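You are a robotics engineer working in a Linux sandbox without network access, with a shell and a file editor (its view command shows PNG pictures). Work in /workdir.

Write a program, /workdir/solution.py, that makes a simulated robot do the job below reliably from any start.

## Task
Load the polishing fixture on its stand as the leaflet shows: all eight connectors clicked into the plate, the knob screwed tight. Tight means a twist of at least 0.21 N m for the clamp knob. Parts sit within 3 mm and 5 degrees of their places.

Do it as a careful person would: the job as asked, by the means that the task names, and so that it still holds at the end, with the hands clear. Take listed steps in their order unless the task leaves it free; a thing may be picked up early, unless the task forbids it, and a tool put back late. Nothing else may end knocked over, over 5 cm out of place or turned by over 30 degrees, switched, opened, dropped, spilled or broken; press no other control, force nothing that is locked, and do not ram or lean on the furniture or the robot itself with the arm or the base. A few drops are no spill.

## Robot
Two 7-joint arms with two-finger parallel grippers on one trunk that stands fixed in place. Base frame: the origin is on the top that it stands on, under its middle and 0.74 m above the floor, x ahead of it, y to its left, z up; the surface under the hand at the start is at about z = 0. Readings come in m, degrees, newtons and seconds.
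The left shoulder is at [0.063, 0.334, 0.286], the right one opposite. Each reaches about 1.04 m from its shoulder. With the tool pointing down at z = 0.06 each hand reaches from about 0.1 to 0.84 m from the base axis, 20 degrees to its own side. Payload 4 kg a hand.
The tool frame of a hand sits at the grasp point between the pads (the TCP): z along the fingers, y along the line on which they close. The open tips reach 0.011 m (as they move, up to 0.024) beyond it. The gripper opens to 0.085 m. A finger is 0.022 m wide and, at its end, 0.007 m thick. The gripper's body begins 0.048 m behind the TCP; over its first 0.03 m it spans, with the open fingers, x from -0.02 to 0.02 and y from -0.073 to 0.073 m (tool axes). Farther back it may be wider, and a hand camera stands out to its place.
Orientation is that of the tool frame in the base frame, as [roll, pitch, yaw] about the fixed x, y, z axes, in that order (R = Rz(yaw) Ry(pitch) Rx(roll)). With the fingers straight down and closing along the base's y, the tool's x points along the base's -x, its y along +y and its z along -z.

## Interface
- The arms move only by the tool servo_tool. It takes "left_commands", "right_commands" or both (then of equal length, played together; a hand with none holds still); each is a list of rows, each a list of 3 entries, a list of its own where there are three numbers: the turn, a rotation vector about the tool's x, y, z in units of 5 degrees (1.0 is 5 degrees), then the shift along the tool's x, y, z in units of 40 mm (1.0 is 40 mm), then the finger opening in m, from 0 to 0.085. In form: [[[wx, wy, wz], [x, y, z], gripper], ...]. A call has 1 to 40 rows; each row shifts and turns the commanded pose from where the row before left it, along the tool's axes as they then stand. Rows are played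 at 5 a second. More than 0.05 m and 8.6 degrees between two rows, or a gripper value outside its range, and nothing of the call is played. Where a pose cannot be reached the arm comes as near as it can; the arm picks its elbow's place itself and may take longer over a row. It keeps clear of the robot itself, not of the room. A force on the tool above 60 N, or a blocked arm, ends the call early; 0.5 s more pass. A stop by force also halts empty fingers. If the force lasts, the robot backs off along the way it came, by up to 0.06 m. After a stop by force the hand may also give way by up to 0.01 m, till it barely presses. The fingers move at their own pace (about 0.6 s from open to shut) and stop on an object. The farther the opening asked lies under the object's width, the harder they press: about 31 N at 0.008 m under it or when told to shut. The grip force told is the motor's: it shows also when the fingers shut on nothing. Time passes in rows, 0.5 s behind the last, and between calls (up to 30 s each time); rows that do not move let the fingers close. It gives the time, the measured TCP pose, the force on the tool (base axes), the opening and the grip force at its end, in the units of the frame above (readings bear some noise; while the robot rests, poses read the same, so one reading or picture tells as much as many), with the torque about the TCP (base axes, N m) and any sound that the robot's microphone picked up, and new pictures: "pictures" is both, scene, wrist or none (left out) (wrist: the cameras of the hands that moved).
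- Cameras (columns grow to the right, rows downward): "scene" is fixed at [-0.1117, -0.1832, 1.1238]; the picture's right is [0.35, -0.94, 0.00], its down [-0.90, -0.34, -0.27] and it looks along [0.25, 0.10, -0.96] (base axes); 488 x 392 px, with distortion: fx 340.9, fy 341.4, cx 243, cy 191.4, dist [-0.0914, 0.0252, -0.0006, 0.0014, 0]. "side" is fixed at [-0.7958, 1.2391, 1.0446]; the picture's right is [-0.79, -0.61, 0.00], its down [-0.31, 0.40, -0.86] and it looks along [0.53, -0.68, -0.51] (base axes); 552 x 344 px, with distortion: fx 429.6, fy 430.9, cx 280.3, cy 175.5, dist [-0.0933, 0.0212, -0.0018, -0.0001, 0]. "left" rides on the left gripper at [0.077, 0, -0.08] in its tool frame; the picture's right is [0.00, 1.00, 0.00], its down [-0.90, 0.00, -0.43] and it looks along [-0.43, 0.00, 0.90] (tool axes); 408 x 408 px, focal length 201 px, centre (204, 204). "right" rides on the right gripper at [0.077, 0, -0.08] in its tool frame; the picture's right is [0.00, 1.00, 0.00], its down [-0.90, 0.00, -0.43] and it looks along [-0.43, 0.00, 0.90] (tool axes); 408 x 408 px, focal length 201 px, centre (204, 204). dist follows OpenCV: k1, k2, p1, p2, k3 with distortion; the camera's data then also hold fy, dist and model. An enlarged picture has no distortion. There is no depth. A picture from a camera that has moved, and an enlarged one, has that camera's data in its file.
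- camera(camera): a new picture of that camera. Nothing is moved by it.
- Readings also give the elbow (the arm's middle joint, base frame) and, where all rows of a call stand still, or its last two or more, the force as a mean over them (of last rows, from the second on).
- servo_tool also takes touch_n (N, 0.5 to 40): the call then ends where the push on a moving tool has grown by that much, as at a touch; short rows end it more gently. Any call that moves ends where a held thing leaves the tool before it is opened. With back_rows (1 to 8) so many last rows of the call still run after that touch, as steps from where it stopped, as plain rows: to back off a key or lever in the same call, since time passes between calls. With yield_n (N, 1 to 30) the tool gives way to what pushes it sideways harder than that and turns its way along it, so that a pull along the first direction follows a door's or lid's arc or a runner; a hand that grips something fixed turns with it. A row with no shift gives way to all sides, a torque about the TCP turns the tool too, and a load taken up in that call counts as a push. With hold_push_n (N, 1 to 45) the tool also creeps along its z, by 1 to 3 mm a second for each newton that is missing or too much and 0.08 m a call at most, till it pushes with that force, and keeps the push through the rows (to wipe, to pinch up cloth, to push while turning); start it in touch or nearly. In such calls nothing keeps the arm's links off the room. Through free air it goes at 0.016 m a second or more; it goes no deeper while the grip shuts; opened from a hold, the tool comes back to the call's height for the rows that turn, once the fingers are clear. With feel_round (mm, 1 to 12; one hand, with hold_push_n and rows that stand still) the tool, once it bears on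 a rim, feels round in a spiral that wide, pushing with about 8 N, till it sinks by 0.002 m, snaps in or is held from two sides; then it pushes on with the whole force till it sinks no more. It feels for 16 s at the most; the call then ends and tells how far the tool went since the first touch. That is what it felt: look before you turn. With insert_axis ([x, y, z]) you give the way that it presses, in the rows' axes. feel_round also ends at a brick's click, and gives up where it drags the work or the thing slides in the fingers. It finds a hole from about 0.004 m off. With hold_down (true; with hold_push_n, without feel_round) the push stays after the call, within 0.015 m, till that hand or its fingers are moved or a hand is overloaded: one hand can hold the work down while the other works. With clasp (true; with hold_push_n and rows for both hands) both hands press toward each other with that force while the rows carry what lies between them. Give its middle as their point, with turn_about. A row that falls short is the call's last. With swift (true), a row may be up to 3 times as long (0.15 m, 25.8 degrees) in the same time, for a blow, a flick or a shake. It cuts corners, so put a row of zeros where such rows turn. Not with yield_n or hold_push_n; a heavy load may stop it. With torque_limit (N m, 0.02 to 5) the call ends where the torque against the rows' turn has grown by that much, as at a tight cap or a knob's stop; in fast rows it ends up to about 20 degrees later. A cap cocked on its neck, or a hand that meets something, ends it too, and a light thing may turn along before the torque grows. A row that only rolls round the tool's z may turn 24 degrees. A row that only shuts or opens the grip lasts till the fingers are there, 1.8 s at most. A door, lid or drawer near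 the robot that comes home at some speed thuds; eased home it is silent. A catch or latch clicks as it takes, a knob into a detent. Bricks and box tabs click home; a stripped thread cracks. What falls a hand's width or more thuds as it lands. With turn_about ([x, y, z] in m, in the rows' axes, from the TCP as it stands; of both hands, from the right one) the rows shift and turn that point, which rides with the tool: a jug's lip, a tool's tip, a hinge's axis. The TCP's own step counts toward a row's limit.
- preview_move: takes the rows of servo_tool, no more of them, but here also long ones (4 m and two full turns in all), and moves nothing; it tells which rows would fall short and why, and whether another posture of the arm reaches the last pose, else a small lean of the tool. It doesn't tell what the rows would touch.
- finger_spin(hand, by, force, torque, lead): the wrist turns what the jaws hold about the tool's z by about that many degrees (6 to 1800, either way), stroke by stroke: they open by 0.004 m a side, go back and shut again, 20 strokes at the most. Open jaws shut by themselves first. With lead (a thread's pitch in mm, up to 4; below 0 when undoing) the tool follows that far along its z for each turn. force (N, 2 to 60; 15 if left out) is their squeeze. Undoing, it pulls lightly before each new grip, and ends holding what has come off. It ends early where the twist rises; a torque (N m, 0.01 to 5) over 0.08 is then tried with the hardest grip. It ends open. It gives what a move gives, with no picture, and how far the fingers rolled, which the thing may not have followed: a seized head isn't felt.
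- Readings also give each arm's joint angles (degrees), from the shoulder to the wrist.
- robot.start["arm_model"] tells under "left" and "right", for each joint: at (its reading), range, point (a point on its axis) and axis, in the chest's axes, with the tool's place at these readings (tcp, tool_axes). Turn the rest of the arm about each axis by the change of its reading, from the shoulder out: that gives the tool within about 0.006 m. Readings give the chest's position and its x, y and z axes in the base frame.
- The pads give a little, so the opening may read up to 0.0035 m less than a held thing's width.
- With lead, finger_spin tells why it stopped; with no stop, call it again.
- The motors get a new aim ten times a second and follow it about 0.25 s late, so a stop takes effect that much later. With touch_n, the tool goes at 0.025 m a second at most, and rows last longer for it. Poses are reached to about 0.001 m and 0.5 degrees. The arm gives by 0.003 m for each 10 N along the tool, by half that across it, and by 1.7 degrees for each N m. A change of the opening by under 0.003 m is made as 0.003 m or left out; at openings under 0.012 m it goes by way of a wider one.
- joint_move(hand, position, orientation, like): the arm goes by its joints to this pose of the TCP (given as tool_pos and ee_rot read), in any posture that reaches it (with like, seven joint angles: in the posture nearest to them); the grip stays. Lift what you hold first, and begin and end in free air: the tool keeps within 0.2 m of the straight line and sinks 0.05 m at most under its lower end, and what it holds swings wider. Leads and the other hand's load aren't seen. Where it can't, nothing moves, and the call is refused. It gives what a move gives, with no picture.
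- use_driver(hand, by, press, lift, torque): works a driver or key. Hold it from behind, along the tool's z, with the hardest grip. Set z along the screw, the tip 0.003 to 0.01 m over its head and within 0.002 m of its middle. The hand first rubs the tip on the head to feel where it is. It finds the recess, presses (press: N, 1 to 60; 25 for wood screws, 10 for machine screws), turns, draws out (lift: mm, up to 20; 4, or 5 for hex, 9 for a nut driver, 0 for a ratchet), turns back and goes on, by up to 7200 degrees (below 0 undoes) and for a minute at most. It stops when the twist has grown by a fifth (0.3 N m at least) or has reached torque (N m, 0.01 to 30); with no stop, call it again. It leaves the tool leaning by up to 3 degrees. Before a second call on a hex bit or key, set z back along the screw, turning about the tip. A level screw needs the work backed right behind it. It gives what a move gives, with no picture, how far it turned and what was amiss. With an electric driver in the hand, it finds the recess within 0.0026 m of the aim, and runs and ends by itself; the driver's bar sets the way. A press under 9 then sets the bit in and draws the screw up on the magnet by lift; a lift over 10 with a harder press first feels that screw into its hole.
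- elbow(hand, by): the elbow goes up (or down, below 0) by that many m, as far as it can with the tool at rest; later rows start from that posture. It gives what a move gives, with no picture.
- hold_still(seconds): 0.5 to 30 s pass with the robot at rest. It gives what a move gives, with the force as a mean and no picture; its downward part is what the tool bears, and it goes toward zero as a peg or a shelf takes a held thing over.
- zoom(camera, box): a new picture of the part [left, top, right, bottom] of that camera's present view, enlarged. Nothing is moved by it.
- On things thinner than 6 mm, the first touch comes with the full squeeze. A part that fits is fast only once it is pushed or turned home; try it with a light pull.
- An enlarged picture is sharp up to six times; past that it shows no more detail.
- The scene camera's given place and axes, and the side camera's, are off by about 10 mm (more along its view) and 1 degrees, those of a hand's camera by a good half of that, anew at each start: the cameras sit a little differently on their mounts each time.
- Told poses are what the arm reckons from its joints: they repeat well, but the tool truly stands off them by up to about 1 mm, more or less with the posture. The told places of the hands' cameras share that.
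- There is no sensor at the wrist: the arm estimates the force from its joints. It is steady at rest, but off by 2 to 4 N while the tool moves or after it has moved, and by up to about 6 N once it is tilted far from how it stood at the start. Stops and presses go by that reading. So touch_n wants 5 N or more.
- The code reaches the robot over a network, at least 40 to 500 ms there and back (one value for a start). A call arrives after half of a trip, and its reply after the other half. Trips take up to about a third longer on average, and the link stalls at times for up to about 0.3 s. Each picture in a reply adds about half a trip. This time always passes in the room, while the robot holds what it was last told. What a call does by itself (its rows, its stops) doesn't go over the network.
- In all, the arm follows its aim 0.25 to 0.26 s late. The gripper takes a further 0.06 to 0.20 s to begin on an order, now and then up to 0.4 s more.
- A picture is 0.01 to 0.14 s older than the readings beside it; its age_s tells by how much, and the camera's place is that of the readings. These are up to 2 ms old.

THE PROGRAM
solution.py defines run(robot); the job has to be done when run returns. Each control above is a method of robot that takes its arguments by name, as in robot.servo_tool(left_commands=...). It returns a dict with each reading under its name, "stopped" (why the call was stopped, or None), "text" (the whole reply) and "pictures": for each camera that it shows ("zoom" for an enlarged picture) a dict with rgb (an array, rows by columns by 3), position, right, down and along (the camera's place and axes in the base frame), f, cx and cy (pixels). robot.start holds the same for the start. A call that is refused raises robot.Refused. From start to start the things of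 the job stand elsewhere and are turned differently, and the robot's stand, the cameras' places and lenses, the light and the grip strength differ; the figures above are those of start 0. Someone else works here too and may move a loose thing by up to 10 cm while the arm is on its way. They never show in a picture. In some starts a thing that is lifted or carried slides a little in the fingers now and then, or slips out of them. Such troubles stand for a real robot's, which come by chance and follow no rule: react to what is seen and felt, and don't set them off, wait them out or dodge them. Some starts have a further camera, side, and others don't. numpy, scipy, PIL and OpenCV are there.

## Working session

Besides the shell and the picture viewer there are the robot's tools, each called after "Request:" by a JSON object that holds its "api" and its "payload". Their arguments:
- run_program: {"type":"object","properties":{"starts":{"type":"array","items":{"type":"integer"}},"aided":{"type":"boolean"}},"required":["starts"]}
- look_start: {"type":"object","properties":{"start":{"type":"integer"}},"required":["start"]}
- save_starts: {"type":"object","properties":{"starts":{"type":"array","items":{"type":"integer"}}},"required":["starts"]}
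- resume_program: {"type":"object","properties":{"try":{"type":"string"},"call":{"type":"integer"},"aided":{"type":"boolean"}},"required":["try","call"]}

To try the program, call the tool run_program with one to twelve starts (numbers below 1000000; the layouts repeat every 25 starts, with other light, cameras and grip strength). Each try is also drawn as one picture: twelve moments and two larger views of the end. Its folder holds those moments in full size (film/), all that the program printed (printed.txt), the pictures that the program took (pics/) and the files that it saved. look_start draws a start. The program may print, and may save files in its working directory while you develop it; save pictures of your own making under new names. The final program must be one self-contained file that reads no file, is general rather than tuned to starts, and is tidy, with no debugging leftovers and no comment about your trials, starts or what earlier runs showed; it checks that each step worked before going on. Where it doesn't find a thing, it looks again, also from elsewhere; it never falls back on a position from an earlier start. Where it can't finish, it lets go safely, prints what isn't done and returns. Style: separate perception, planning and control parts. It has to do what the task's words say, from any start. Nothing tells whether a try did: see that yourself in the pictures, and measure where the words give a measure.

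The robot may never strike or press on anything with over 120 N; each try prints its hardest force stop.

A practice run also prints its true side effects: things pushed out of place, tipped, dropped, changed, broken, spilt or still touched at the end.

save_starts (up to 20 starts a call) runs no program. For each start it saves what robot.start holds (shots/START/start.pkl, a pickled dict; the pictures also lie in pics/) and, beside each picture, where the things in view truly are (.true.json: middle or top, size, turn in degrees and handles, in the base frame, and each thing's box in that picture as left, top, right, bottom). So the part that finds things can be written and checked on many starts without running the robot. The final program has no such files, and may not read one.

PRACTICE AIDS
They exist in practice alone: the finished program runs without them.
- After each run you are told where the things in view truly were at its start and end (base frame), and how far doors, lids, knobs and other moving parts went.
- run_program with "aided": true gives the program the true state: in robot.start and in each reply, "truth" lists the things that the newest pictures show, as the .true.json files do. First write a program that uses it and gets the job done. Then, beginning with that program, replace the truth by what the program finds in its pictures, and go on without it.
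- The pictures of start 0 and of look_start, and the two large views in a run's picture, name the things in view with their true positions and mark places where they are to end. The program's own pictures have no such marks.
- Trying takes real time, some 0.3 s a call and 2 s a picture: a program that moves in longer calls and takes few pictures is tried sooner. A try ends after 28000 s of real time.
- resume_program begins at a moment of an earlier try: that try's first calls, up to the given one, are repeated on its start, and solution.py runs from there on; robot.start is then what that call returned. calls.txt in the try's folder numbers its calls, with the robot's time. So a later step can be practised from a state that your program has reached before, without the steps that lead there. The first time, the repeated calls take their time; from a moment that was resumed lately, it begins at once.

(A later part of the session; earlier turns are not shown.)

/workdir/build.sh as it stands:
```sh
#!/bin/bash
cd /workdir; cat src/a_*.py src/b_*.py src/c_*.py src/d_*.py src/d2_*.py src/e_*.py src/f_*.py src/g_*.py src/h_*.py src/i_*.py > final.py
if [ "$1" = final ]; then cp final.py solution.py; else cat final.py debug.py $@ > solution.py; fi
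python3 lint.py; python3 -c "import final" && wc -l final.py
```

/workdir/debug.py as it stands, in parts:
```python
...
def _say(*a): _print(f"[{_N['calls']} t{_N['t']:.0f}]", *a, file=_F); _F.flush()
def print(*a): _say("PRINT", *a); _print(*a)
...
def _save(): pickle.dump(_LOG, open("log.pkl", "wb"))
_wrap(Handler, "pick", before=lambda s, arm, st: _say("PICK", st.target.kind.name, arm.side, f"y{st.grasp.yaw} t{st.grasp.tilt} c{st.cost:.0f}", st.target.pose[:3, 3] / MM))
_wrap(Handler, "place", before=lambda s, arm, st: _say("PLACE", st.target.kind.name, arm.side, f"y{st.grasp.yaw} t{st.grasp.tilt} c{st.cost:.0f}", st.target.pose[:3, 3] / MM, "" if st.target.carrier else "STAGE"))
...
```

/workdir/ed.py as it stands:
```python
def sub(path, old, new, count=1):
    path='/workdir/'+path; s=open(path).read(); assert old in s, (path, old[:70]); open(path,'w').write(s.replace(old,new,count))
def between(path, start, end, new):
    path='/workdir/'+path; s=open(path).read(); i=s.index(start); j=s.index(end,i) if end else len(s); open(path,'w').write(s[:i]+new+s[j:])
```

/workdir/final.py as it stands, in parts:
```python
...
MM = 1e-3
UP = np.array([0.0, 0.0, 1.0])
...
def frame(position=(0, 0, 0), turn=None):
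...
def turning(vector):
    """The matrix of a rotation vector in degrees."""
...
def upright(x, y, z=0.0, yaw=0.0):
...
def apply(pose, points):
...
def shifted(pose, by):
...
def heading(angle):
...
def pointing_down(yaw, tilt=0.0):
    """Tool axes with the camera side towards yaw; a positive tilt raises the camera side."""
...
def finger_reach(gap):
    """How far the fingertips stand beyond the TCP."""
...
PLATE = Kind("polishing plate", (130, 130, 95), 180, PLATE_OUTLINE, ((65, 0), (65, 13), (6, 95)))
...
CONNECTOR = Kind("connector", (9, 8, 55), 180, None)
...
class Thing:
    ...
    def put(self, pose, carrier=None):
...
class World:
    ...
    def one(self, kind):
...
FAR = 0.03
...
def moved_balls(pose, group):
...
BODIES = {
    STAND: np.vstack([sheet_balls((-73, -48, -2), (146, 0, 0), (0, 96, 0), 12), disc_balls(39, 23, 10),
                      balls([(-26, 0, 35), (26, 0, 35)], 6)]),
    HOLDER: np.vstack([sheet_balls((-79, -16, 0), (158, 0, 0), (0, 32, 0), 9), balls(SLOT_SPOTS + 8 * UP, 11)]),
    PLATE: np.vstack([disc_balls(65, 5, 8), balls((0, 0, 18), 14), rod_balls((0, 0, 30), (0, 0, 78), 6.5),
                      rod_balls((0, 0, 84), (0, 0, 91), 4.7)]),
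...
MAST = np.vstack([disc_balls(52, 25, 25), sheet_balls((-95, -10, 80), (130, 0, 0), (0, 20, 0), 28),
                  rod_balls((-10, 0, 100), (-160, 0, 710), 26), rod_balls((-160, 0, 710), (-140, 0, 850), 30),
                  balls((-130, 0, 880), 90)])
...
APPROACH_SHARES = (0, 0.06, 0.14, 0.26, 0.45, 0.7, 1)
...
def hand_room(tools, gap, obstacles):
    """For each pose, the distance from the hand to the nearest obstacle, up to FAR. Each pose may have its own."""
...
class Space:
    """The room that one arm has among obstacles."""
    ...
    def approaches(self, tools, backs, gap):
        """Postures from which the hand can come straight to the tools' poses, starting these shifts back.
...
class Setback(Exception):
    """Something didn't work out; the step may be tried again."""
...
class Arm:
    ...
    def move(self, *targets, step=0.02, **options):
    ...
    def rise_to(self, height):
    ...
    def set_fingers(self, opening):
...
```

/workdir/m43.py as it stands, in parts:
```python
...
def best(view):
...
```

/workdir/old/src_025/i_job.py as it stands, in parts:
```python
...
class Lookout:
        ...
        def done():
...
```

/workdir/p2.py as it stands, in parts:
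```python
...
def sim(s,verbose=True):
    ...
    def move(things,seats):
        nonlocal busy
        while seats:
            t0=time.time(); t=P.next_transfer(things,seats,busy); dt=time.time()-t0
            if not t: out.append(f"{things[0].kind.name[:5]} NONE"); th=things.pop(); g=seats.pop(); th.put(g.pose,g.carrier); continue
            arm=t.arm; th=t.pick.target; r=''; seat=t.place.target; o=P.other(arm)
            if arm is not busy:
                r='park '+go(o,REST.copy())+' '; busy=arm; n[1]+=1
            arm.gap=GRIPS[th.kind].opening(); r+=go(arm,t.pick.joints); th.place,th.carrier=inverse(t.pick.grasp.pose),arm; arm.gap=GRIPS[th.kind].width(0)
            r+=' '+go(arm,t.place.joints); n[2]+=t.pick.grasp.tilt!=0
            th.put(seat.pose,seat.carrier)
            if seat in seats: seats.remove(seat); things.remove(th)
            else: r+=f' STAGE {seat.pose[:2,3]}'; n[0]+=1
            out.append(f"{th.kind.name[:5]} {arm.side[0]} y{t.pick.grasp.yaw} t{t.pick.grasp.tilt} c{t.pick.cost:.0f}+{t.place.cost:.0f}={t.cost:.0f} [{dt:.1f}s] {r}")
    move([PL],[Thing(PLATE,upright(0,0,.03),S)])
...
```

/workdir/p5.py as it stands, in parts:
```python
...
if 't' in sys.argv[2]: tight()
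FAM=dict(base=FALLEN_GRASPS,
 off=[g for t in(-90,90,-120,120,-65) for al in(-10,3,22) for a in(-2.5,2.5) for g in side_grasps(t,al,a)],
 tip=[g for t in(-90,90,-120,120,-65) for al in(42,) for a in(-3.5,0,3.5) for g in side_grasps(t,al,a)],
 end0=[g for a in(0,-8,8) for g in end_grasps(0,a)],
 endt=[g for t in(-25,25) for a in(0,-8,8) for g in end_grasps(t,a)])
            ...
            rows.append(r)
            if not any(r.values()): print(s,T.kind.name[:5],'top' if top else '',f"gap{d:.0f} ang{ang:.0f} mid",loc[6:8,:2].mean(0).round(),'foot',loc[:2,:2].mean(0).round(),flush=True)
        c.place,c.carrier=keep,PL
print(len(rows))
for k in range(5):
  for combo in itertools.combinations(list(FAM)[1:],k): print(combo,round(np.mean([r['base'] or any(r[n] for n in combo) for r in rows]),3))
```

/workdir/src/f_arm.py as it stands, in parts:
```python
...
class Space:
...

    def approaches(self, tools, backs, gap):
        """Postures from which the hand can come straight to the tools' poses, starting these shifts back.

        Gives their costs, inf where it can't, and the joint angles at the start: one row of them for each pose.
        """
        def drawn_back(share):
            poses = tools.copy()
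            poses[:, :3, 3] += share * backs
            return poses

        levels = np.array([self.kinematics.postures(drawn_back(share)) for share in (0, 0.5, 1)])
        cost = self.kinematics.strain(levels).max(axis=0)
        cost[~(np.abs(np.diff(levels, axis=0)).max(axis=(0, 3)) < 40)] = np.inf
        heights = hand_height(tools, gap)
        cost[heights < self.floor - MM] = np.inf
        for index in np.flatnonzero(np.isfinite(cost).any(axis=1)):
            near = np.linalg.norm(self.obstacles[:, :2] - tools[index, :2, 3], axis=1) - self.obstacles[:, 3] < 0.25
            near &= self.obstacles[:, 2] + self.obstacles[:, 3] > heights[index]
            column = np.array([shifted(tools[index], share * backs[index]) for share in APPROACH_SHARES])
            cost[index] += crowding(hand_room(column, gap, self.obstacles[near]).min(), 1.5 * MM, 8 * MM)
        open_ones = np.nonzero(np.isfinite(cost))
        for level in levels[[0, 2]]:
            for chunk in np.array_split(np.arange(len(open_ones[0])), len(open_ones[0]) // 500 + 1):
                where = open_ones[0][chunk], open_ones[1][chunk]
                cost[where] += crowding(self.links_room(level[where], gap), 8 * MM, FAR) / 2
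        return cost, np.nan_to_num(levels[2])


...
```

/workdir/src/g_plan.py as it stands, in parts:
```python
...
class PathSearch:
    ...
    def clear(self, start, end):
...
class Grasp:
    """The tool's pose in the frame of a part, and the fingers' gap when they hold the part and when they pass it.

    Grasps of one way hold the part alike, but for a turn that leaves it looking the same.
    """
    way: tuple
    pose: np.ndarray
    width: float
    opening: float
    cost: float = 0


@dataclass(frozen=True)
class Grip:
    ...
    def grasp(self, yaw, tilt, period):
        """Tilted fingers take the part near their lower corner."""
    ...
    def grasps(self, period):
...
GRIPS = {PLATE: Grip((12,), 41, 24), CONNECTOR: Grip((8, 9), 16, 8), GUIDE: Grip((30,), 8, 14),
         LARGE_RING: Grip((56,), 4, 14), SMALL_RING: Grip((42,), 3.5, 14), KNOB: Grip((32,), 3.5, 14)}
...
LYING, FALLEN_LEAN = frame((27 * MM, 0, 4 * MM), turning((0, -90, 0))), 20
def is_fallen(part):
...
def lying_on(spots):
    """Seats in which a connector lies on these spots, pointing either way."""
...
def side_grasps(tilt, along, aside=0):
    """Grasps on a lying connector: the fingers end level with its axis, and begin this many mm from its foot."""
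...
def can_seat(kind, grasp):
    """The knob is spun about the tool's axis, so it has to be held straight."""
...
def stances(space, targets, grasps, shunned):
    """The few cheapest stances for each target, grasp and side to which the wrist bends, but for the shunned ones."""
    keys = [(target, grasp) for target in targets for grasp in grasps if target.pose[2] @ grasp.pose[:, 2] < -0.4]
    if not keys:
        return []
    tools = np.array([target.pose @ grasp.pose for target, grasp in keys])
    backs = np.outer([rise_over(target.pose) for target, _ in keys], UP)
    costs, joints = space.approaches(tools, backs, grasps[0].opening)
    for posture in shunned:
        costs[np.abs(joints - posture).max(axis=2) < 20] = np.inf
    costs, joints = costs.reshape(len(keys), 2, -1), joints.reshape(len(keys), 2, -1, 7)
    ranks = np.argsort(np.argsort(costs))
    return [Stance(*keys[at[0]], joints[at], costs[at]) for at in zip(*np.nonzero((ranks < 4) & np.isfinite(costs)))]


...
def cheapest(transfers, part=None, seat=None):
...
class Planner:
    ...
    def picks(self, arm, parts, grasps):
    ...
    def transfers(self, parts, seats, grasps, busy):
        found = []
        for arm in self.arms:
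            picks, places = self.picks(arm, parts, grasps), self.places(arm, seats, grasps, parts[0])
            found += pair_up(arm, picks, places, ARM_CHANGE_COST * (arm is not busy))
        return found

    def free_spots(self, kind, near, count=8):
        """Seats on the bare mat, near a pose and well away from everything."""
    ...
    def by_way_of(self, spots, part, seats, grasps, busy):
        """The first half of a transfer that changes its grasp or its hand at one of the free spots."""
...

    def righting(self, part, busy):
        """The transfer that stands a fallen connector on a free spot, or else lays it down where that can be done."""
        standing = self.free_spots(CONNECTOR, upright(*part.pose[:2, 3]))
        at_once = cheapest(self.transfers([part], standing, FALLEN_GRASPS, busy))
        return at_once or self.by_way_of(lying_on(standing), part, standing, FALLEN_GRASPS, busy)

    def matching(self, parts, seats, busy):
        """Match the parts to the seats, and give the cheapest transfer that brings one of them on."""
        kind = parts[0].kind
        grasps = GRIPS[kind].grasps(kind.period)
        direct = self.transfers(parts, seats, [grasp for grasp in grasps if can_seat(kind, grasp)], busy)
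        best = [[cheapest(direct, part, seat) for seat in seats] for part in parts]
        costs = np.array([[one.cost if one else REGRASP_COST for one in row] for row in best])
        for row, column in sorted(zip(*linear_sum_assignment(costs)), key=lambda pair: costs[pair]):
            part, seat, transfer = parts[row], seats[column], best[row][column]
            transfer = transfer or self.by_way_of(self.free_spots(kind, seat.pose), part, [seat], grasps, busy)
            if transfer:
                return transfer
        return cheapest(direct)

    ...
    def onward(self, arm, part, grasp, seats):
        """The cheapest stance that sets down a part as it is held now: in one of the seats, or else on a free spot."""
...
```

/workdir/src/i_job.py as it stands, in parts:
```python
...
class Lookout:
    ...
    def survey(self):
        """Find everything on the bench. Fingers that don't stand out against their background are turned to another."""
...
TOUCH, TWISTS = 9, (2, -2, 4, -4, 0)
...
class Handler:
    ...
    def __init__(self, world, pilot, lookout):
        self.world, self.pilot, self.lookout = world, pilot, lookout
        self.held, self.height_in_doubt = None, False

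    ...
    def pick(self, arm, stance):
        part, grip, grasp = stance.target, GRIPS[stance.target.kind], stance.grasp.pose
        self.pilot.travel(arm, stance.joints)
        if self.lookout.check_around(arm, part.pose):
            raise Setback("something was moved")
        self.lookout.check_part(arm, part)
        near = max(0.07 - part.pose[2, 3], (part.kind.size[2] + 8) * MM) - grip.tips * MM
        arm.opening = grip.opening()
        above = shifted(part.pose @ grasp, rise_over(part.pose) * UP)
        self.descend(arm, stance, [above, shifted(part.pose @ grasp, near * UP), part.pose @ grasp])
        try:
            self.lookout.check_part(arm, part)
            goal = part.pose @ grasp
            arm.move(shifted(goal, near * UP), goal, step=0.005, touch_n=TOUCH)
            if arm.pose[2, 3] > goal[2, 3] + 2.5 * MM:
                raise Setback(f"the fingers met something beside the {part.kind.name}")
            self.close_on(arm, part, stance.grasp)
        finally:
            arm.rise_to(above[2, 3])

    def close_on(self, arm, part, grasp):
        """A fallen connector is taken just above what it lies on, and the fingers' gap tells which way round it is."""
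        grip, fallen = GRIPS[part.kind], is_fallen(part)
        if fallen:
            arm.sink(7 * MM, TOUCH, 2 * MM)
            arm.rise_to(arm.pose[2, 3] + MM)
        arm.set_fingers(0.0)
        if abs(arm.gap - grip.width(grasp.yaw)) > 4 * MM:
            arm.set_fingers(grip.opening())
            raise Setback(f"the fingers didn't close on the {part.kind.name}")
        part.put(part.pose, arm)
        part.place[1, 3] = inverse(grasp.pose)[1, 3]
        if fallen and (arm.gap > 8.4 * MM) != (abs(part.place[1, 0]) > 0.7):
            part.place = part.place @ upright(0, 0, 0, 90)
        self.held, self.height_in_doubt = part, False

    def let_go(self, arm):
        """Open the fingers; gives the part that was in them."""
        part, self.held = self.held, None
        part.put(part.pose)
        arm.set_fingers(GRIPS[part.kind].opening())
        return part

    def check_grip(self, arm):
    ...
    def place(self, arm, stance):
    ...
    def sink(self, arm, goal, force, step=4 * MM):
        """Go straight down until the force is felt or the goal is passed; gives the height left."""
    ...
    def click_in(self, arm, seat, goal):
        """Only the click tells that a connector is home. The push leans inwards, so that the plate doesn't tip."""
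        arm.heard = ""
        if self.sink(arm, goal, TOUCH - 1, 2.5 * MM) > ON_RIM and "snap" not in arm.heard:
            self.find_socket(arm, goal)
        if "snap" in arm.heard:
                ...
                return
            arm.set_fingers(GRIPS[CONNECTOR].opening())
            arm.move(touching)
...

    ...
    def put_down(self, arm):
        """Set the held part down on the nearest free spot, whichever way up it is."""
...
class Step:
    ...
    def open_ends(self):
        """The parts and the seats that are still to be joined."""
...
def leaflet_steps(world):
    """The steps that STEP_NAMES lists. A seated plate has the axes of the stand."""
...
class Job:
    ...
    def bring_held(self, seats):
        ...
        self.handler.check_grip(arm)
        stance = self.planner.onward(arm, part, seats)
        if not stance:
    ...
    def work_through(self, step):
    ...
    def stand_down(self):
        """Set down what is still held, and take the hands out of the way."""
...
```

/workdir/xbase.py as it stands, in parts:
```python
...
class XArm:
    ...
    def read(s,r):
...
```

```bash
cd /workdir && cat old/exp_drop.py; cat mkx.py | head -30; grep -n "PICK connector right y0 t-125" -A32 runs/032_start57/debug.txt | cut -c1-200
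```

```text
MOST_TRIES = 7
def _truth(robot, near):
    r = robot._r.camera(camera="scene")
    c = [t for t in r.get("truth", []) if "connector" in t["name"] and "holder" not in t["name"] and (t["tilt"] > 3 or not (.034 < t["centre"][2] < .038 or .059 < t["centre"][2] < .063))]
    _say("TRUTH", [(t["centre"], t["yaw"], t["tilt"]) for t in c])
def _run(robot):
    job = Job(robot); job.lookout.survey(); W = job.world; P = job.planner; H = job.handler
    rng = np.random.default_rng(int(round(W.one(PLATE).pose[0, 3] * 1e3)) + 7); done = []; place = H.place
    def dropping(arm, stance):
        part = H.held
        if part.kind is CONNECTOR and part not in done:
            done.append(part)
            if rng.random() < .6:
                stops = [arm.joints] + (P.path(arm, stance.joints) or [arm.joints])
                u = rng.random() * (len(stops) - 1); k = int(u)
                for q in stops[1:k + 1]: arm.jump(q)
                if k + 1 < len(stops): arm.jump(stops[k] + (u - k) * (stops[k + 1] - stops[k]))
                way = unit((stance.target.pose - part.pose)[:3, 3] * (1, 1, 0))
                arm.opening = 0.02
                _say("DROP", part.pose[:3, 3] / MM)
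                arm.move(shifted(arm.aim, way * .045), step=.016)
                arm.set_fingers(0.0); _truth(robot, part.pose)
                H.check_grip(arm)
        place(arm, stance)
    H.place = dropping
    for step in leaflet_steps(W)[:3]:
        while True:
            try: job.work_through(step); break
            except Failure as e:
                print("EXP", e); parts, seats = step.open_ends()
                bad = [p for p in parts if p.carrier is None] or parts
                _truth(robot, None); W.lost.clear(); step.parts.remove(bad[0]); step.seats.remove(seats[0])
                if H.held: H.put_down(job.pilot.busy)
    job.stand_down()
# usage: python3 mkx.py START exp.py  -> solution.py = final + harness + exp (practice only)
import sys,pickle,numpy as np
s=pickle.load(open(f"shots/{sys.argv[1]}/start.pkl","rb"))
def plain(x):
    if isinstance(x,dict): return {k:plain(v) for k,v in x.items()}
    if isinstance(x,(np.ndarray,list,tuple)): return [plain(v) for v in x]
    return x.item() if isinstance(x,np.generic) else x
pics={k:{a:plain(b) for a,b in p.items() if a!="rgb"} for k,p in s["pictures"].items()}
shapes={k:p["rgb"].shape for k,p in s["pictures"].items()}
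keep={k:plain(s[k]) for k in s if k.startswith(("arm_model","chest","left_","right_"))}
H=f'''
S0={keep!r}
S0["pictures"]={pics!r}
for _k,_s in {shapes!r}.items(): S0["pictures"][_k]["rgb"]=np.zeros(_s,np.uint8)
def make_arms(robot):
    now=robot.start; robot.start=S0
    arms=[Arm(robot,s) for s in("left","right")]
    for a in arms: a.note(now); a.opening=0.0 if now[a.side+"_finger_force"]>5 else a.gap
    return arms
def truth(robot,cam,name):
    r=robot.camera(camera=cam)
    return [t for t in r.get("truth",[]) if name in str(t.get("name",t))]
'''
import p1
_,W,_=p1.build(int(sys.argv[1]))
H+=f"""
def make_world():
    kinds={{k.name:k for k in (STAND,HOLDER,PLATE,GUIDE,LARGE_RING,SMALL_RING,KNOB,LEAFLET)}}
    W=World([Thing(kinds[n],np.array(p)) for n,p in {[(t.kind.name,t.pose.tolist()) for t in W.things if t.kind.name!='connector']!r}],[],np.array({W.mat.tolist()}),np.array({W.partition.tolist()}))
    for h in W.all(HOLDER): W.things+=[Thing(CONNECTOR,frame((s+8*UP)*MM),h) for s in SLOT_SPOTS]
158:[164 t216] PICK connector right y0 t-125 c8 [ 245.94 -310.47    4.5 ]
159-[165 t220]   joint r  [ 420.9 -190.5  236.3] F[ 1.2 -0.6  0.2] g16.7 dq1 q[28. 22.  0. 94.  9. 74. 26.]   
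160-[166 t222]   joint r  [ 230.2 -318.7  172.7] F[ 1.2 -0.3 -0.3] g16.7 dq0 q[ 19.  21.   4. 122.   6.  71.   9.]   
161-[168 t222]   fit#66 connector [ 246.84 -310.26    4.5 ] d[0.9  0.21 0.  ] y23.8 s0.77/1.00
162-[170 t224]   servo r  [ 232.  -318.2   81.3] F[ 2.2 -0.3  2.3] g16.7   
163-[171 t224]   fit#67 connector [ 247.88 -309.82    4.5 ] d[1.04 0.44 0.  ] y-26.9 s0.85/1.00
164-[172 t227]   servo r {'touch_n': 9} [ 232.7 -318.    32.2] F[ 2.  -1.1  1.8] g16.7   
165-[173 t229]   servo r {'touch_n': 9} [ 232.8 -318.    26. ] F[1.  0.1 4.3] g16.7   
166-[174 t230]   servo r  [ 232.9 -317.8   27. ] F[ 1.  -0.2  1.6] g16.7   
167-[175 t231]   servo r  [ 232.9 -317.8   27. ] F[ 1.  -0.2  1.9] g8.0   
168-[176 t233]   servo r  [ 232.8 -317.7  172.7] F[ 2.9 -0.5 -1.3] g8.0   
169-[176 t233] PLACE connector right y0 t-125 c0 [226.84 -31.38   4.  ] STAGE
170-[177 t237]   joint r  [238.5 -43.2 171.8] F[ 0.6 -3.2  1.4] g8.0 dq1 q[ 82.  29.  -1. 108.  29.  69.  35.]   
171-[178 t237]   held#68 connector d[0. 0. 0.] r[-0. -0. -0.] s0.00/0.00 at [226.41 -31.18 149.36]
172-[180 t239]   servo r  [238.7 -44.2  40.9] F[ 1.8 -0.6  1.2] g8.0   
173-[181 t239]   held#69 connector d[0. 0. 0.] r[ 0.  0. -0.] s0.00/0.00 at [226.68 -32.22  18.4 ]
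174-[182 t240]   servo r  [238.8 -43.6  34.4] F[ 1.2 -1.  -0.3] g8.0   
175-[183 t241]   servo r {'touch_n': 9} [238.9 -43.9  26.7] F[ 1.5 -1.9  1.8] g8.0 TOUCH  
176-[184 t243]   servo r  [238.9 -43.9  26.7] F[ 1.6 -2.1  1.3] g16.7   
177-[185 t245]   servo r  [239.  -43.  167.9] F[ 1.  -1.5 -0.4] g16.7   
178-[186 t245]   fit#70 connector [226.82 -32.16   4.  ] d[-0.02 -0.79  0.  ] y-133.5 s0.71/1.00
179-[186 t245] PICK connector right y0 t62 c0 [226.82 -32.16   4.  ]
180-[187 t249]   joint r  [404.  109.1 192.6] F[ 1.6 -1.4 -0.6] g16.7 dq1 q[ 63.  26.  -2. 112.  70.  26.  68.]   
181-[188 t253]   joint r  [244.4 -49.8 172.9] F[3.1 1.7 0. ] g16.7 dq1 q[ 29.  19.  -3. 120. 147. -54. 128.]   
182-[190 t253]   fit#72 connector [226.16 -31.4    4.  ] d[-0.66  0.76  0.  ] y-135.0 s0.76/1.00
183-[192 t255]   servo r  [243.5 -48.6  81.6] F[0.9 1.1 1.9] g16.7   
184-[193 t255]   fit#73 connector [226.48 -31.15   4.  ] d[0.32 0.25 0.  ] y-135.0 s0.81/1.00
185-[194 t258]   servo r {'touch_n': 9} [243.6 -47.8  32.6] F[ 1.6 -0.3  2.1] g16.7   
186-[195 t260]   servo r {'touch_n': 9} [243.5 -47.6  26.4] F[ 2.  -0.6  5.1] g16.7   
187-[196 t260]   servo r  [243.5 -47.7  27.6] F[ 2.  -0.8  0.9] g16.7   
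188-[197 t262]   servo r  [243.5 -47.7  27.6] F[ 2.  -0.8  0.9] g8.0   
189-[198 t264]   servo r  [243.4 -48.6 173.9] F[ 2.1 -1.4  0.5] g8.0   
190-[198 t264] PLACE connector right y0 t62 c0 [126.82  67.84   0.  ] STAGE
```

```bash
cd /workdir && cat > t.py <<'EOF'
from ed import *
between("src/g_plan.py", "def side_grasps(", "def can_seat(", '''def side_grasps(tilt, along, aside=0):
    """Grasps across a lying connector: the fingers begin this many mm from its foot, and off its middle."""
    turn, width = pointing_down(180 * (tilt > 0), tilt), np.interp(along, (25, 55), (8, 3.6)) * MM
    tips = np.array([1 + 11 * abs(turn[0, 0]), aside, along + 11 * abs(turn[2, 0])]) * MM
    pose = frame(tips - turn[:, 2] * finger_reach(width), turn)
    return [Grasp((tilt, along, aside), upright(0, 0, 0, roll) @ pose, width, 17 * MM) for roll in range(0, 360, 90)]


def end_grasps(tilt, aside):
    """Grasps on the two ends of a lying connector, this many mm off the middle of the pads."""
    turn, length = turning((0, 0, tilt)) @ np.array([[0, 0, -1], [1, 0, 0], [0, -1, 0]]), CONNECTOR.size[2] * MM
    tips, opening = np.array([1 + 11 * abs(turn[0, 0]), aside, 0]) * MM + length / 2 * UP, length + 8 * MM
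    pose = frame(tips - turn[:, 2] * finger_reach(opening), turn)
    return [Grasp((tilt, aside, yaw), upright(0, 0, 0, roll) @ pose @ upright(0, 0, 0, yaw), length, opening)
            for roll in range(0, 360, 90) for yaw in (0, 180)]


RIGHTING_WAYS = [(-35, 3), (52, 3), (62, 3)]
SHIFTING_WAYS = [(-55, 3), (-75, 3), (-90, 3), (90, 3), (-120, 3), (120, 3), (-105, 12), (75, 12),
                 (-70, 22), (-95, 22), (100, 22), (-125, 22), (-85, -10), (95, -10)]
NARROW_WAYS = list(itertools.product((-65, -90, -120, 90, 120), (-10, 3, 22, 40), (-2.5, 2.5)))
END_WAYS = [(0, 0), (0, -8), (0, 8), (20, -7), (-20, 7)]
FALLEN_GRASPS = [grasp for way in RIGHTING_WAYS + SHIFTING_WAYS for grasp in side_grasps(*way)]
FREEING_GRASPS = [[grasp for way in NARROW_WAYS for grasp in side_grasps(*way)],
                  [grasp for way in END_WAYS for grasp in end_grasps(*way)]]


''')
EOF
python3 t.py && python3 - <<'EOF'
import re
s=open('/workdir/p5.py').read()
i=s.index('FAM=dict('); j=s.index('rows=[]')
s=s[:i]+'''FAM=dict(base=FALLEN_GRASPS,off=[g for g in FREEING_GRASPS[0] if g.way[1]<30],tip=[g for g in FREEING_GRASPS[0] if g.way[1]>30],end0=[g for g in FREEING_GRASPS[1] if g.way[0]==0],endt=[g for g in FREEING_GRASPS[1] if g.way[0]])
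for g in FREEING_GRASPS[1][::8]:
    T=LYING@g.pose; print(g.way,apply(T,[(x*MM,0,finger_reach(g.opening)) for x in(-11,11)])[:,1:].round(4).tolist(),T[:3,2].round(2))
'''+s[j:]
open('/workdir/p5.py','w').write(s)
EOF
(python3 p5.py "range(0,20,2)" - > /tmp/a.txt &  python3 p5.py "range(1,20,2)" - > /tmp/b.txt; wait); cat /tmp/a.txt; tail -n +6 /tmp/b.txt
```

```text
(0, 0, 0) [[-0.011, 0.005], [0.011, 0.005]] [-0.  0. -1.]
(0, -8, 0) [[-0.019, 0.005], [0.003, 0.005]] [-0.  0. -1.]
(0, 8, 0) [[-0.003, 0.005], [0.019, 0.005]] [-0.  0. -1.]
(20, -7, 0) [[-0.0173, 0.0125], [0.0033, 0.005]] [-0.   -0.34 -0.94]
(-20, 7, 0) [[-0.0033, 0.005], [0.0173, 0.0125]] [-0.    0.34 -0.94]
0 conne  gap4 ang7 mid [43. 31.] foot [19. 34.]
2 stand  gap9 ang11 mid [-5. 72.] foot [-28.  76.]
2 conne  gap7 ang86 mid [-98.   2.] foot [-96. -22.]
2 conne  gap8 ang2 mid [-1. 34.] foot [-25.  35.]
4 conne  gap1 ang54 mid [91. 16.] foot [77. 35.]
4 conne  gap14 ang4 mid [121.  37.] foot [97. 39.]
6 conne  gap14 ang2 mid [-41. -40.] foot [-65. -41.]
6 conne  gap6 ang3 mid [-91. -34.] foot [-67. -33.]
6 stand  gap1 ang8 mid [23. 62.] foot [-0. 65.]
8 stand  gap7 ang5 mid [-6. 69.] foot [17. 67.]
8 conne  gap2 ang2 mid [ 63. -29.] foot [ 87. -29.]
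8 stand  gap12 ang8 mid [-23.  75.] foot [ 1. 71.]
8 stand  gap6 ang7 mid [-39.  68.] foot [-62.  66.]
10 conne  gap1 ang13 mid [21. 32.] foot [-2. 37.]
14 stand  gap10 ang2 mid [-5. 71.] foot [19. 70.]
16 conne  gap4 ang8 mid [-45. -33.] foot [-69. -30.]
16 stand  gap1 ang1 mid [-57. -61.] foot [-33. -61.]
18 conne  gap11 ang16 mid [ -4. -43.] foot [ 19. -37.]
160
() 0.725
('off',) 0.806
('tip',) 0.794
('end0',) 0.812
('endt',) 0.806
('off', 'tip') 0.844
('off', 'end0') 0.856
('off', 'endt') 0.844
('tip', 'end0') 0.844
('tip', 'endt') 0.838
('end0', 'endt') 0.825
('off', 'tip', 'end0') 0.881
('off', 'tip', 'endt') 0.869
('off', 'end0', 'endt') 0.862
('tip', 'end0', 'endt') 0.856
('off', 'tip', 'end0', 'endt') 0.888
1 conne  gap4 ang7 mid [43. 31.] foot [19. 34.]
1 conne  gap3 ang4 mid [-45.  30.] foot [-21.  31.]
3 conne  gap5 ang1 mid [-25.  32.] foot [-49.  31.]
3 conne  gap8 ang2 mid [-1. 34.] foot [-25.  35.]
5 conne  gap1 ang14 mid [-99.  32.] foot [-123.   38.]
5 stand  gap12 ang6 mid [-44. -72.] foot [-68. -75.]
7 stand  gap1 ang8 mid [23. 62.] foot [-0. 65.]
7 conne  gap9 ang19 mid [-99.  42.] foot [-77.  34.]
7 conne top gap-11 ang1 mid [-42. -16.] foot [-18. -16.]
9 conne  gap3 ang11 mid [-8. 32.] foot [-32.  37.]
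9 stand  gap7 ang5 mid [-6. 69.] foot [17. 67.]
9 conne  gap2 ang2 mid [ 63. -29.] foot [ 87. -29.]
9 conne  gap3 ang65 mid [ 87. -31.] foot [97. -9.]
9 stand  gap6 ang7 mid [-39.  68.] foot [-62.  66.]
13 conne  gap3 ang3 mid [ -5. -30.] foot [-29. -29.]
13 stand  gap10 ang2 mid [-5. 71.] foot [19. 70.]
15 conne  gap13 ang30 mid [ 93. -39.] foot [ 72. -51.]
17 conne  gap4 ang8 mid [-45. -33.] foot [-69. -30.]
17 conne  gap8 ang11 mid [-44. -38.] foot [-68. -42.]
17 conne  gap7 ang62 mid [-101.   14.] foot [-90.  35.]
19 conne  gap3 ang1 mid [-14.  30.] foot [10. 30.]
19 stand  gap10 ang6 mid [-114.  -46.] foot [-90. -48.]
160
() 0.712
('off',) 0.788
('tip',) 0.781
('end0',) 0.769
('endt',) 0.775
('off', 'tip') 0.838
('off', 'end0') 0.825
('off', 'endt') 0.831
('tip', 'end0') 0.806
('tip', 'endt') 0.8
('end0', 'endt') 0.788
('off', 'tip', 'end0') 0.856
('off', 'tip', 'endt') 0.856
('off', 'end0', 'endt') 0.838
('tip', 'end0', 'endt') 0.812
('off', 'tip', 'end0', 'endt') 0.862
```

```bash
cd /workdir && python3 - <<'EOF'
s=open('/workdir/p5.py').read()
s=s.replace("""            if not any(r.values()): print(""","""            if not any(r.values()):
                why=collections.Counter(); best={}
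                for g in FAM['end0']+FAM['off']:
                    tool=pose@g.pose
                    if tool[2,2]>-.4: continue
                    col=np.array([shifted(tool,sh*.14*UP) for sh in APPROACH_SHARES])
                    rooms={t.kind.name[:12]+('*' if t is T else ''):1 for t in W.things}; rooms={k:FAR for k in rooms}
                    for t in W.things:
                        if t is not c: k=t.kind.name[:12]+('*' if t is T else ''); rooms[k]=min(rooms[k],hand_room(col,g.opening,moved_balls(t.pose,BODIES[t.kind])).min())
                    reach=[bool(np.isfinite(Space(a.kinematics,MAST).approaches(tool[None],.14*UP[None],g.opening)[0]).any()) for a in arms]
                    if any(reach): best[g.way]=(round(min(rooms.values())*1e3,1),min(rooms,key=rooms.get))
                print('   ',pose[:2,3].round(2),sorted([(v,k) for k,v in best.items()],reverse=True)[:3])
            if not any(r.values()): print(""")
open('/workdir/p6.py','w').write(s)
EOF
(python3 p6.py "range(0,10,2)" - > /tmp/a.txt &  python3 p6.py "range(1,10,2)" - > /tmp/b.txt; wait); grep -v "^(" /tmp/a.txt | sed 's/np.float64//g'; grep -v "^(" /tmp/b.txt| sed 's/np.float64//g'
```

```text
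    [ 0.25 -0.21] [(((0.1), 'connector ho*'), (0, -8, 180)), (((0.1), 'connector ho*'), (0, -8, 0)), (((-0.8), 'connector ho*'), (120, -10, -2.5))]
0 conne  gap4 ang7 mid [43. 31.] foot [19. 34.]
    [ 0.22 -0.32] [(((1.0), 'polishing pl'), (0, -8, 180)), (((-4.0), 'polishing pl'), (120, -10, -2.5)), (((-4.0), 'connector'), (-120, -10, -2.5))]
2 stand  gap9 ang11 mid [-5. 72.] foot [-28.  76.]
    [ 0.15 -0.37] [(((8.4), 'connector ho*'), (0, -8, 180)), (((8.4), 'connector ho*'), (0, -8, 0)), (((2.8), 'connector ho*'), (0, 0, 180))]
2 conne  gap7 ang86 mid [-98.   2.] foot [-96. -22.]
    [ 0.23 -0.35] [(((-0.5), 'connector ho*'), (120, 3, -2.5)), (((-0.5), 'connector ho*'), (-120, 3, -2.5)), (((-0.9), 'polishing pl'), (120, -10, -2.5))]
2 conne  gap8 ang2 mid [-1. 34.] foot [-25.  35.]
    [ 0.03 -0.06] []
4 conne  gap1 ang54 mid [91. 16.] foot [77. 35.]
    [ 0.03 -0.04] []
4 conne  gap14 ang4 mid [121.  37.] foot [97. 39.]
    [ 0.19 -0.13] [(((-2.0), 'connector ho'), (-65, 22, -2.5)), (((-2.8), 'connector ho'), (-65, 22, 2.5)), (((-2.8), 'connector ho'), (-65, 3, -2.5))]
6 conne  gap14 ang2 mid [-41. -40.] foot [-65. -41.]
    [ 0.2  -0.13] [(((-2.1), 'connector'), (120, 3, -2.5)), (((-2.1), 'connector'), (-120, 3, -2.5)), (((-2.6), 'connector ho*'), (120, 3, 2.5))]
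6 conne  gap6 ang3 mid [-91. -34.] foot [-67. -33.]
    [ 0.19 -0.  ] [(((-3.6), 'polishing pl'), (0, -8, 180)), (((-6.5), 'polishing pl'), (0, -8, 0)), (((-8.0), 'polishing pl'), (120, 22, 2.5))]
6 stand  gap1 ang8 mid [23. 62.] foot [-0. 65.]
    [0.14 0.07] [(((-6.5), 'polishing pl'), (0, 8, 180)), (((-7.6), 'polishing pl'), (0, 0, 180)), (((-8.0), 'polishing pl'), (120, 22, 2.5))]
8 stand  gap7 ang5 mid [-6. 69.] foot [17. 67.]
    [ 0.07 -0.06] [(((-2.9), 'connector ho*'), (-65, 3, 2.5)), (((-2.9), 'connector ho*'), (-65, 3, -2.5)), (((-3.2), 'connector ho*'), (-65, -10, 2.5))]
8 conne  gap2 ang2 mid [ 63. -29.] foot [ 87. -29.]
    [0.13 0.05] [(((1.0), 'polishing pl'), (0, 8, 180)), (((-6.9), 'polishing pl'), (0, 0, 180)), (((-8.0), 'polishing pl'), (120, 22, 2.5))]
8 stand  gap12 ang8 mid [-23.  75.] foot [ 1. 71.]
    [ 0.14 -0.01] [(((-3.3), 'stand*'), (120, 3, -2.5)), (((-3.3), 'stand*'), (-120, 3, -2.5)), (((-3.5), 'polishing pl'), (0, -8, 0))]
8 stand  gap6 ang7 mid [-39.  68.] foot [-62.  66.]
80
    [ 0.06 -0.1 ] [(((-0.8), 'connector ho*'), (120, -10, -2.5)), (((-0.8), 'connector ho*'), (-120, -10, -2.5)), (((-1.8), 'connector ho*'), (120, 3, -2.5))]
1 conne  gap4 ang7 mid [43. 31.] foot [19. 34.]
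    [ 0.07 -0.14] [(((0.7), 'connector ho*'), (0, 8, 180)), (((0.7), 'connector ho*'), (0, 8, 0)), (((-1.9), 'connector ho*'), (120, 3, -2.5))]
1 conne  gap3 ang4 mid [-45.  30.] foot [-21.  31.]
    [ 0.19 -0.06] [(((-1.8), 'connector ho*'), (-65, 3, -2.5)), (((-2.3), 'connector ho*'), (-65, 3, 2.5)), (((-3.1), 'connector ho*'), (-65, 22, -2.5))]
3 conne  gap5 ang1 mid [-25.  32.] foot [-49.  31.]
    [ 0.2  -0.09] [(((-1.0), 'connector ho*'), (-65, 3, -2.5)), (((-1.0), 'connector ho*'), (-65, -10, -2.5)), (((-1.8), 'connector ho*'), (90, 3, -2.5))]
3 conne  gap8 ang2 mid [-1. 34.] foot [-25.  35.]
    [ 0.34 -0.29] [(((-2.7), 'connector ho*'), (90, 22, 2.5)), (((-2.7), 'connector ho*'), (-90, 22, 2.5)), (((-4.0), 'connector ho*'), (0, 0, 0))]
5 conne  gap1 ang14 mid [-99.  32.] foot [-123.   38.]
    [ 0.33 -0.27] [(((-1.5), 'leaflet'), (90, -10, 2.5)), (((-1.5), 'leaflet'), (-90, -10, 2.5)), (((-1.6), 'stand*'), (90, -10, -2.5))]
5 stand  gap12 ang6 mid [-44. -72.] foot [-68. -75.]
    [ 0.19 -0.2 ] [(((-3.6), 'polishing pl'), (0, -8, 180)), (((-6.5), 'polishing pl'), (0, -8, 0)), (((-8.0), 'polishing pl'), (120, 22, 2.5))]
7 stand  gap1 ang8 mid [23. 62.] foot [-0. 65.]
    [ 0.18 -0.3 ] [(((-0.5), 'connector ho*'), (90, 3, -2.5)), (((-0.5), 'connector ho*'), (-90, 3, -2.5)), (((-1.9), 'connector'), (-65, -10, 2.5))]
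7 conne  gap9 ang19 mid [-99.  42.] foot [-77.  34.]
    [ 0.14 -0.36] [(((4.0), 'connector ho*'), (0, -8, 180)), (((4.0), 'connector ho*'), (0, -8, 0)), (((2.5), 'connector ho*'), (-65, 3, -2.5))]
7 conne top gap-11 ang1 mid [-42. -16.] foot [-18. -16.]
    [ 0.37 -0.15] [(((-1.5), 'connector ho*'), (0, -8, 0)), (((-2.0), 'connector ho*'), (-65, 3, 2.5)), (((-2.1), 'connector ho*'), (-65, -10, 2.5))]
9 conne  gap3 ang11 mid [-8. 32.] foot [-32.  37.]
    [0.19 0.02] [(((0.4), 'polishing pl'), (0, 8, 0)), (((-6.5), 'polishing pl'), (0, 8, 180)), (((-7.6), 'polishing pl'), (0, 0, 180))]
9 stand  gap7 ang5 mid [-6. 69.] foot [17. 67.]
    [ 0.12 -0.27] [(((3.9), 'connector ho*'), (0, -8, 180)), (((3.9), 'connector ho*'), (0, -8, 0)), (((-2.4), 'connector ho*'), (0, 0, 180))]
9 conne  gap2 ang2 mid [ 63. -29.] foot [ 87. -29.]
    [ 0.13 -0.29] [(((8.8), 'connector ho*'), (0, -8, 180)), (((8.8), 'connector ho*'), (0, -8, 0)), (((7.6), 'connector ho*'), (-65, 22, -2.5))]
9 conne  gap3 ang65 mid [ 87. -31.] foot [97. -9.]
    [ 0.19 -0.06] [(((1.2), 'polishing pl'), (0, -8, 180)), (((-3.3), 'stand*'), (120, 3, -2.5)), (((-3.3), 'stand*'), (-120, 3, -2.5))]
9 stand  gap6 ang7 mid [-39.  68.] foot [-62.  66.]
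80
```

```bash
cd /workdir && cat > t.py <<'EOF'
from ed import *
sub("src/g_plan.py", '''    Grasps of one way hold the part alike, but for a turn that leaves it looking the same.
    """
    way: tuple
    pose: np.ndarray
    width: float
    opening: float
    cost: float = 0
''', '''    Grasps of one way hold the part alike, but for a turn that leaves it looking the same.
    One with slack may be tried with that much less room than others need.
    """
    way: tuple
    pose: np.ndarray
    width: float
    opening: float
    cost: float = 0
    slack: float = 0
''')
sub("src/g_plan.py", '''FREEING_GRASPS = [[grasp for way in NARROW_WAYS for grasp in side_grasps(*way)],
                  [grasp for way in END_WAYS for grasp in end_grasps(*way)]]
''', '''FREEING_GRASPS = [[replace(grasp, slack=2.5 * MM) for way in ways for grasp in family(*way)]
                  for family, ways in ((side_grasps, NARROW_WAYS), (end_grasps, END_WAYS))]
''')
sub("src/g_plan.py", "grasps[0].opening)", "grasps[0].opening, grasps[0].slack)")
sub("src/f_arm.py", "def approaches(self, tools, backs, gap):", "def approaches(self, tools, backs, gap, slack=0.0):")
sub("src/f_arm.py", ".min(), 1.5 * MM, 8 * MM)", ".min(), 1.5 * MM - slack, 8 * MM)")
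sub("src/g_plan.py", '''            picks, places = self.picks(arm, parts, grasps), self.places(arm, seats, grasps, parts[0])
''', '''            picks = self.picks(arm, parts, grasps)
            ways = {pick.grasp.way for pick in picks}
            places = self.places(arm, seats, [grasp for grasp in grasps if grasp.way in ways], parts[0])
''')
between("src/g_plan.py", "    def righting(", "    def matching(", '''    def righting(self, part, busy):
        """The transfer that stands a fallen connector on a free spot, or else lays it down where that can be done."""
        standing = self.free_spots(CONNECTOR, upright(*part.pose[:2, 3]))
        lying = lying_on(standing)
        return (cheapest(self.transfers([part], standing, FALLEN_GRASPS, busy))
                or self.by_way_of(lying, part, standing, FALLEN_GRASPS, busy)
                or cheapest([one for grasps in FREEING_GRASPS for one in self.transfers([part], lying, grasps, busy)]))

''')
sub("src/i_job.py", "self.held, self.height_in_doubt = None, False", "self.held, self.grasp, self.height_in_doubt = None, None, False")
sub("src/i_job.py", "part, grip, grasp = stance.target, GRIPS[stance.target.kind], stance.grasp.pose", "part, grasp = stance.target, stance.grasp.pose")
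sub("src/i_job.py", '''- grip.tips * MM
        arm.opening = grip.opening()
''', '''- GRIPS[part.kind].tips * MM
        arm.opening = stance.grasp.opening
''')
between("src/i_job.py", "        grip, fallen = GRIPS[part.kind], is_fallen(part)", "    def let_go(", '''        fallen = is_fallen(part)
        if fallen:
            arm.sink(7 * MM, TOUCH, 2 * MM)
            arm.rise_to(arm.pose[2, 3] + MM + finger_reach(grasp.width) - finger_reach(grasp.opening))
        arm.set_fingers(0.0)
        if abs(arm.gap - grasp.width) > 4 * MM:
            arm.set_fingers(grasp.opening)
            raise Setback(f"the fingers didn't close on the {part.kind.name}")
        part.put(part.pose, arm)
        part.place[1, 3] -= apply(part.place, part.kind.size[2] * MM / 2 * UP)[1]
        if fallen and (arm.gap > 8.4 * MM) != (abs(part.place[1, 0]) > 0.7):
            part.place = part.place @ upright(0, 0, 0, 90)
        self.held, self.grasp, self.height_in_doubt = part, grasp, False

''')
sub("src/i_job.py", "arm.set_fingers(GRIPS[part.kind].opening())", "arm.set_fingers(self.grasp.opening)")
sub("src/i_job.py", "arm.set_fingers(GRIPS[CONNECTOR].opening())", "arm.set_fingers(self.grasp.opening)")
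sub("src/i_job.py", "self.planner.onward(arm, part, seats)", "self.planner.onward(arm, part, self.handler.grasp, seats)")
sub("debug.py", 'f"y{st.grasp.yaw} t{st.grasp.tilt} c{st.cost:.0f}"', 'f"{st.grasp.way} c{st.cost:.0f}"', 2)
sub("p2.py", "arm.gap=GRIPS[th.kind].opening()", "arm.gap=t.pick.grasp.opening")
sub("p2.py", "arm.gap=GRIPS[th.kind].width(0)", "arm.gap=t.pick.grasp.width")
sub("p2.py", "t.pick.grasp.tilt!=0", "t.pick.grasp.cost!=0")
sub("p2.py", "y{t.pick.grasp.yaw} t{t.pick.grasp.tilt}", "{t.pick.grasp.way}")
EOF
python3 t.py && ./build.sh | tail -4; (python3 p5.py "range(0,20,2)" - > /tmp/a.txt &  python3 p5.py "range(1,20,2)" - > /tmp/b.txt; wait); tail -16 /tmp/a.txt; tail -16 /tmp/b.txt
```

```text
unknown attrs {'x': 721}
unused attrs []
long lines []
2275 final.py
() 0.725
('off',) 0.862
('tip',) 0.831
('end0',) 0.831
('endt',) 0.838
('off', 'tip') 0.9
('off', 'end0') 0.894
('off', 'endt') 0.9
('tip', 'end0') 0.881
('tip', 'endt') 0.881
('end0', 'endt') 0.856
('off', 'tip', 'end0') 0.919
('off', 'tip', 'endt') 0.925
('off', 'end0', 'endt') 0.912
('tip', 'end0', 'endt') 0.894
('off', 'tip', 'end0', 'endt') 0.931
() 0.712
('off',) 0.856
('tip',) 0.812
('end0',) 0.806
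('endt',) 0.831
('off', 'tip') 0.881
('off', 'end0') 0.888
('off', 'endt') 0.894
('tip', 'end0') 0.85
('tip', 'endt') 0.862
('end0', 'endt') 0.862
('off', 'tip', 'end0') 0.906
('off', 'tip', 'endt') 0.912
('off', 'end0', 'endt') 0.912
('tip', 'end0', 'endt') 0.881
('off', 'tip', 'end0', 'endt') 0.925
```

```bash
cd /workdir && (python3 p2.py "range(0,20,2)" > /tmp/a.txt &  python3 p2.py "range(1,20,2)" > /tmp/b.txt; wait); cat /tmp/a.txt /tmp/b.txt
```

```text
== 0 [ 0.25 -0.  ] travel 117 cpu 14 stage/switch/tilted [0, 4, 6] helps
== 2 [ 0.25 -0.24] travel 163 cpu 19 stage/switch/tilted [1, 6, 7] helps
== 4 [0.21 0.05] travel 124 cpu 16 stage/switch/tilted [0, 3, 6] helps
== 6 [0.25 0.  ] travel 110 cpu 14 stage/switch/tilted [0, 4, 4] helps
== 8 [0.21 0.05] travel 127 cpu 13 stage/switch/tilted [0, 2, 4] helps
== 10 [ 0.25 -0.1 ] travel 130 cpu 10 stage/switch/tilted [0, 5, 4] helps
== 12 [ 0.25 -0.  ] travel 100 cpu 12 stage/switch/tilted [0, 2, 3] helps
== 14 [ 0.25 -0.24] travel 159 cpu 23 stage/switch/tilted [2, 8, 3] helps
== 16 [ 0.25 -0.2 ] travel 162 cpu 19 stage/switch/tilted [2, 8, 7] helps
== 18 [ 0.25 -0.1 ] travel 125 cpu 13 stage/switch/tilted [0, 3, 4] helps
== 1 [ 0.26 -0.  ] travel 113 cpu 13 stage/switch/tilted [0, 3, 4] helps
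== 3 [ 0.26 -0.  ] travel 106 cpu 15 stage/switch/tilted [0, 3, 4] helps
== 5 [ 0.25 -0.2 ] travel 184 cpu 25 stage/switch/tilted [2, 8, 8] helps
== 7 [ 0.25 -0.2 ] travel 189 cpu 30 stage/switch/tilted [3, 8, 6] helps
== 9 [ 0.25 -0.  ] travel 138 cpu 22 stage/switch/tilted [1, 4, 4] helps
== 11 [ 0.25 -0.  ] travel 102 cpu 14 stage/switch/tilted [0, 2, 4] helps
== 13 [0.2 0.1] travel 106 cpu 11 stage/switch/tilted [0, 3, 1] helps
== 15 [0.25 0.  ] travel 116 cpu 15 stage/switch/tilted [0, 4, 6] helps
== 17 [0.2  0.05] travel 104 cpu 11 stage/switch/tilted [0, 2, 4] helps
== 19 [ 0.25 -0.  ] travel 112 cpu 8 stage/switch/tilted [0, 3, 5] helps
```

```bash
cd /workdir && cat > exp_drop2.py <<'EOF'

MOST_TRIES = 8
def _truth(robot, near):
    r = robot._r.camera(camera="scene")
    c = [t for t in r.get("truth", []) if "connector" in t["name"] and "holder" not in t["name"] and (t["tilt"] > 3 or not (.034 < t["centre"][2] < .038 or .059 < t["centre"][2] < .063))]
    _say("TRUTH", [(t["centre"], t["yaw"], t["tilt"]) for t in c])
def _run(robot):
    job = Job(robot); job.lookout.survey(); W = job.world; P = job.planner; H = job.handler
    rng = np.random.default_rng(int(round(W.one(PLATE).pose[0, 3] * 1e3)) + 7); done = []; place = H.place; forced = []; righting = P.righting
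    def dropping(arm, stance):
        part = H.held
        if part.kind is CONNECTOR and part not in done:
            done.append(part)
            if rng.random() < .5:
                way = heading(rng.random() * 360)
                arm.move(shifted(arm.aim, way * rng.uniform(.012, .035)))
                _say("DROP", part.pose[:3, 3] / MM)
                arm.set_fingers(0.02); arm.set_fingers(0.0); _truth(robot, part.pose)
                forced.append(part)
                H.check_grip(arm)
        place(arm, stance)
    def forcing(part, busy):
        if part in forced:
            forced.remove(part); t = righting(part, busy)
            if t and t.pick.grasp.slack: return t
            lying = lying_on(P.free_spots(CONNECTOR, upright(*part.pose[:2, 3])))
            fams = [FREEING_GRASPS[1], [g for g in FREEING_GRASPS[1] if g.way[1]], [g for g in FREEING_GRASPS[1] if g.way[0]], [g for g in FREEING_GRASPS[0] if g.way[1] > 30], FREEING_GRASPS[0]]
            f = cheapest(P.transfers([part], lying, fams[rng.integers(5)], busy))
            _say("FORCED", bool(f)); return f or t
        return righting(part, busy)
    H.place = dropping; P.righting = forcing
    for step in leaflet_steps(W)[:3]:
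        while True:
            try: job.work_through(step); break
            except Failure as e:
                print("EXP", e); parts, seats = step.open_ends()
                bad = [p for p in parts if p.carrier is None] or parts
                _truth(robot, None); W.lost.clear(); step.parts.remove(bad[0]); step.seats.remove(seats[0])
                if H.held: H.put_down(job.pilot.busy)
    job.stand_down()
EOF
./build.sh exp_drop2.py | tail -1
```

```text
2275 final.py
```

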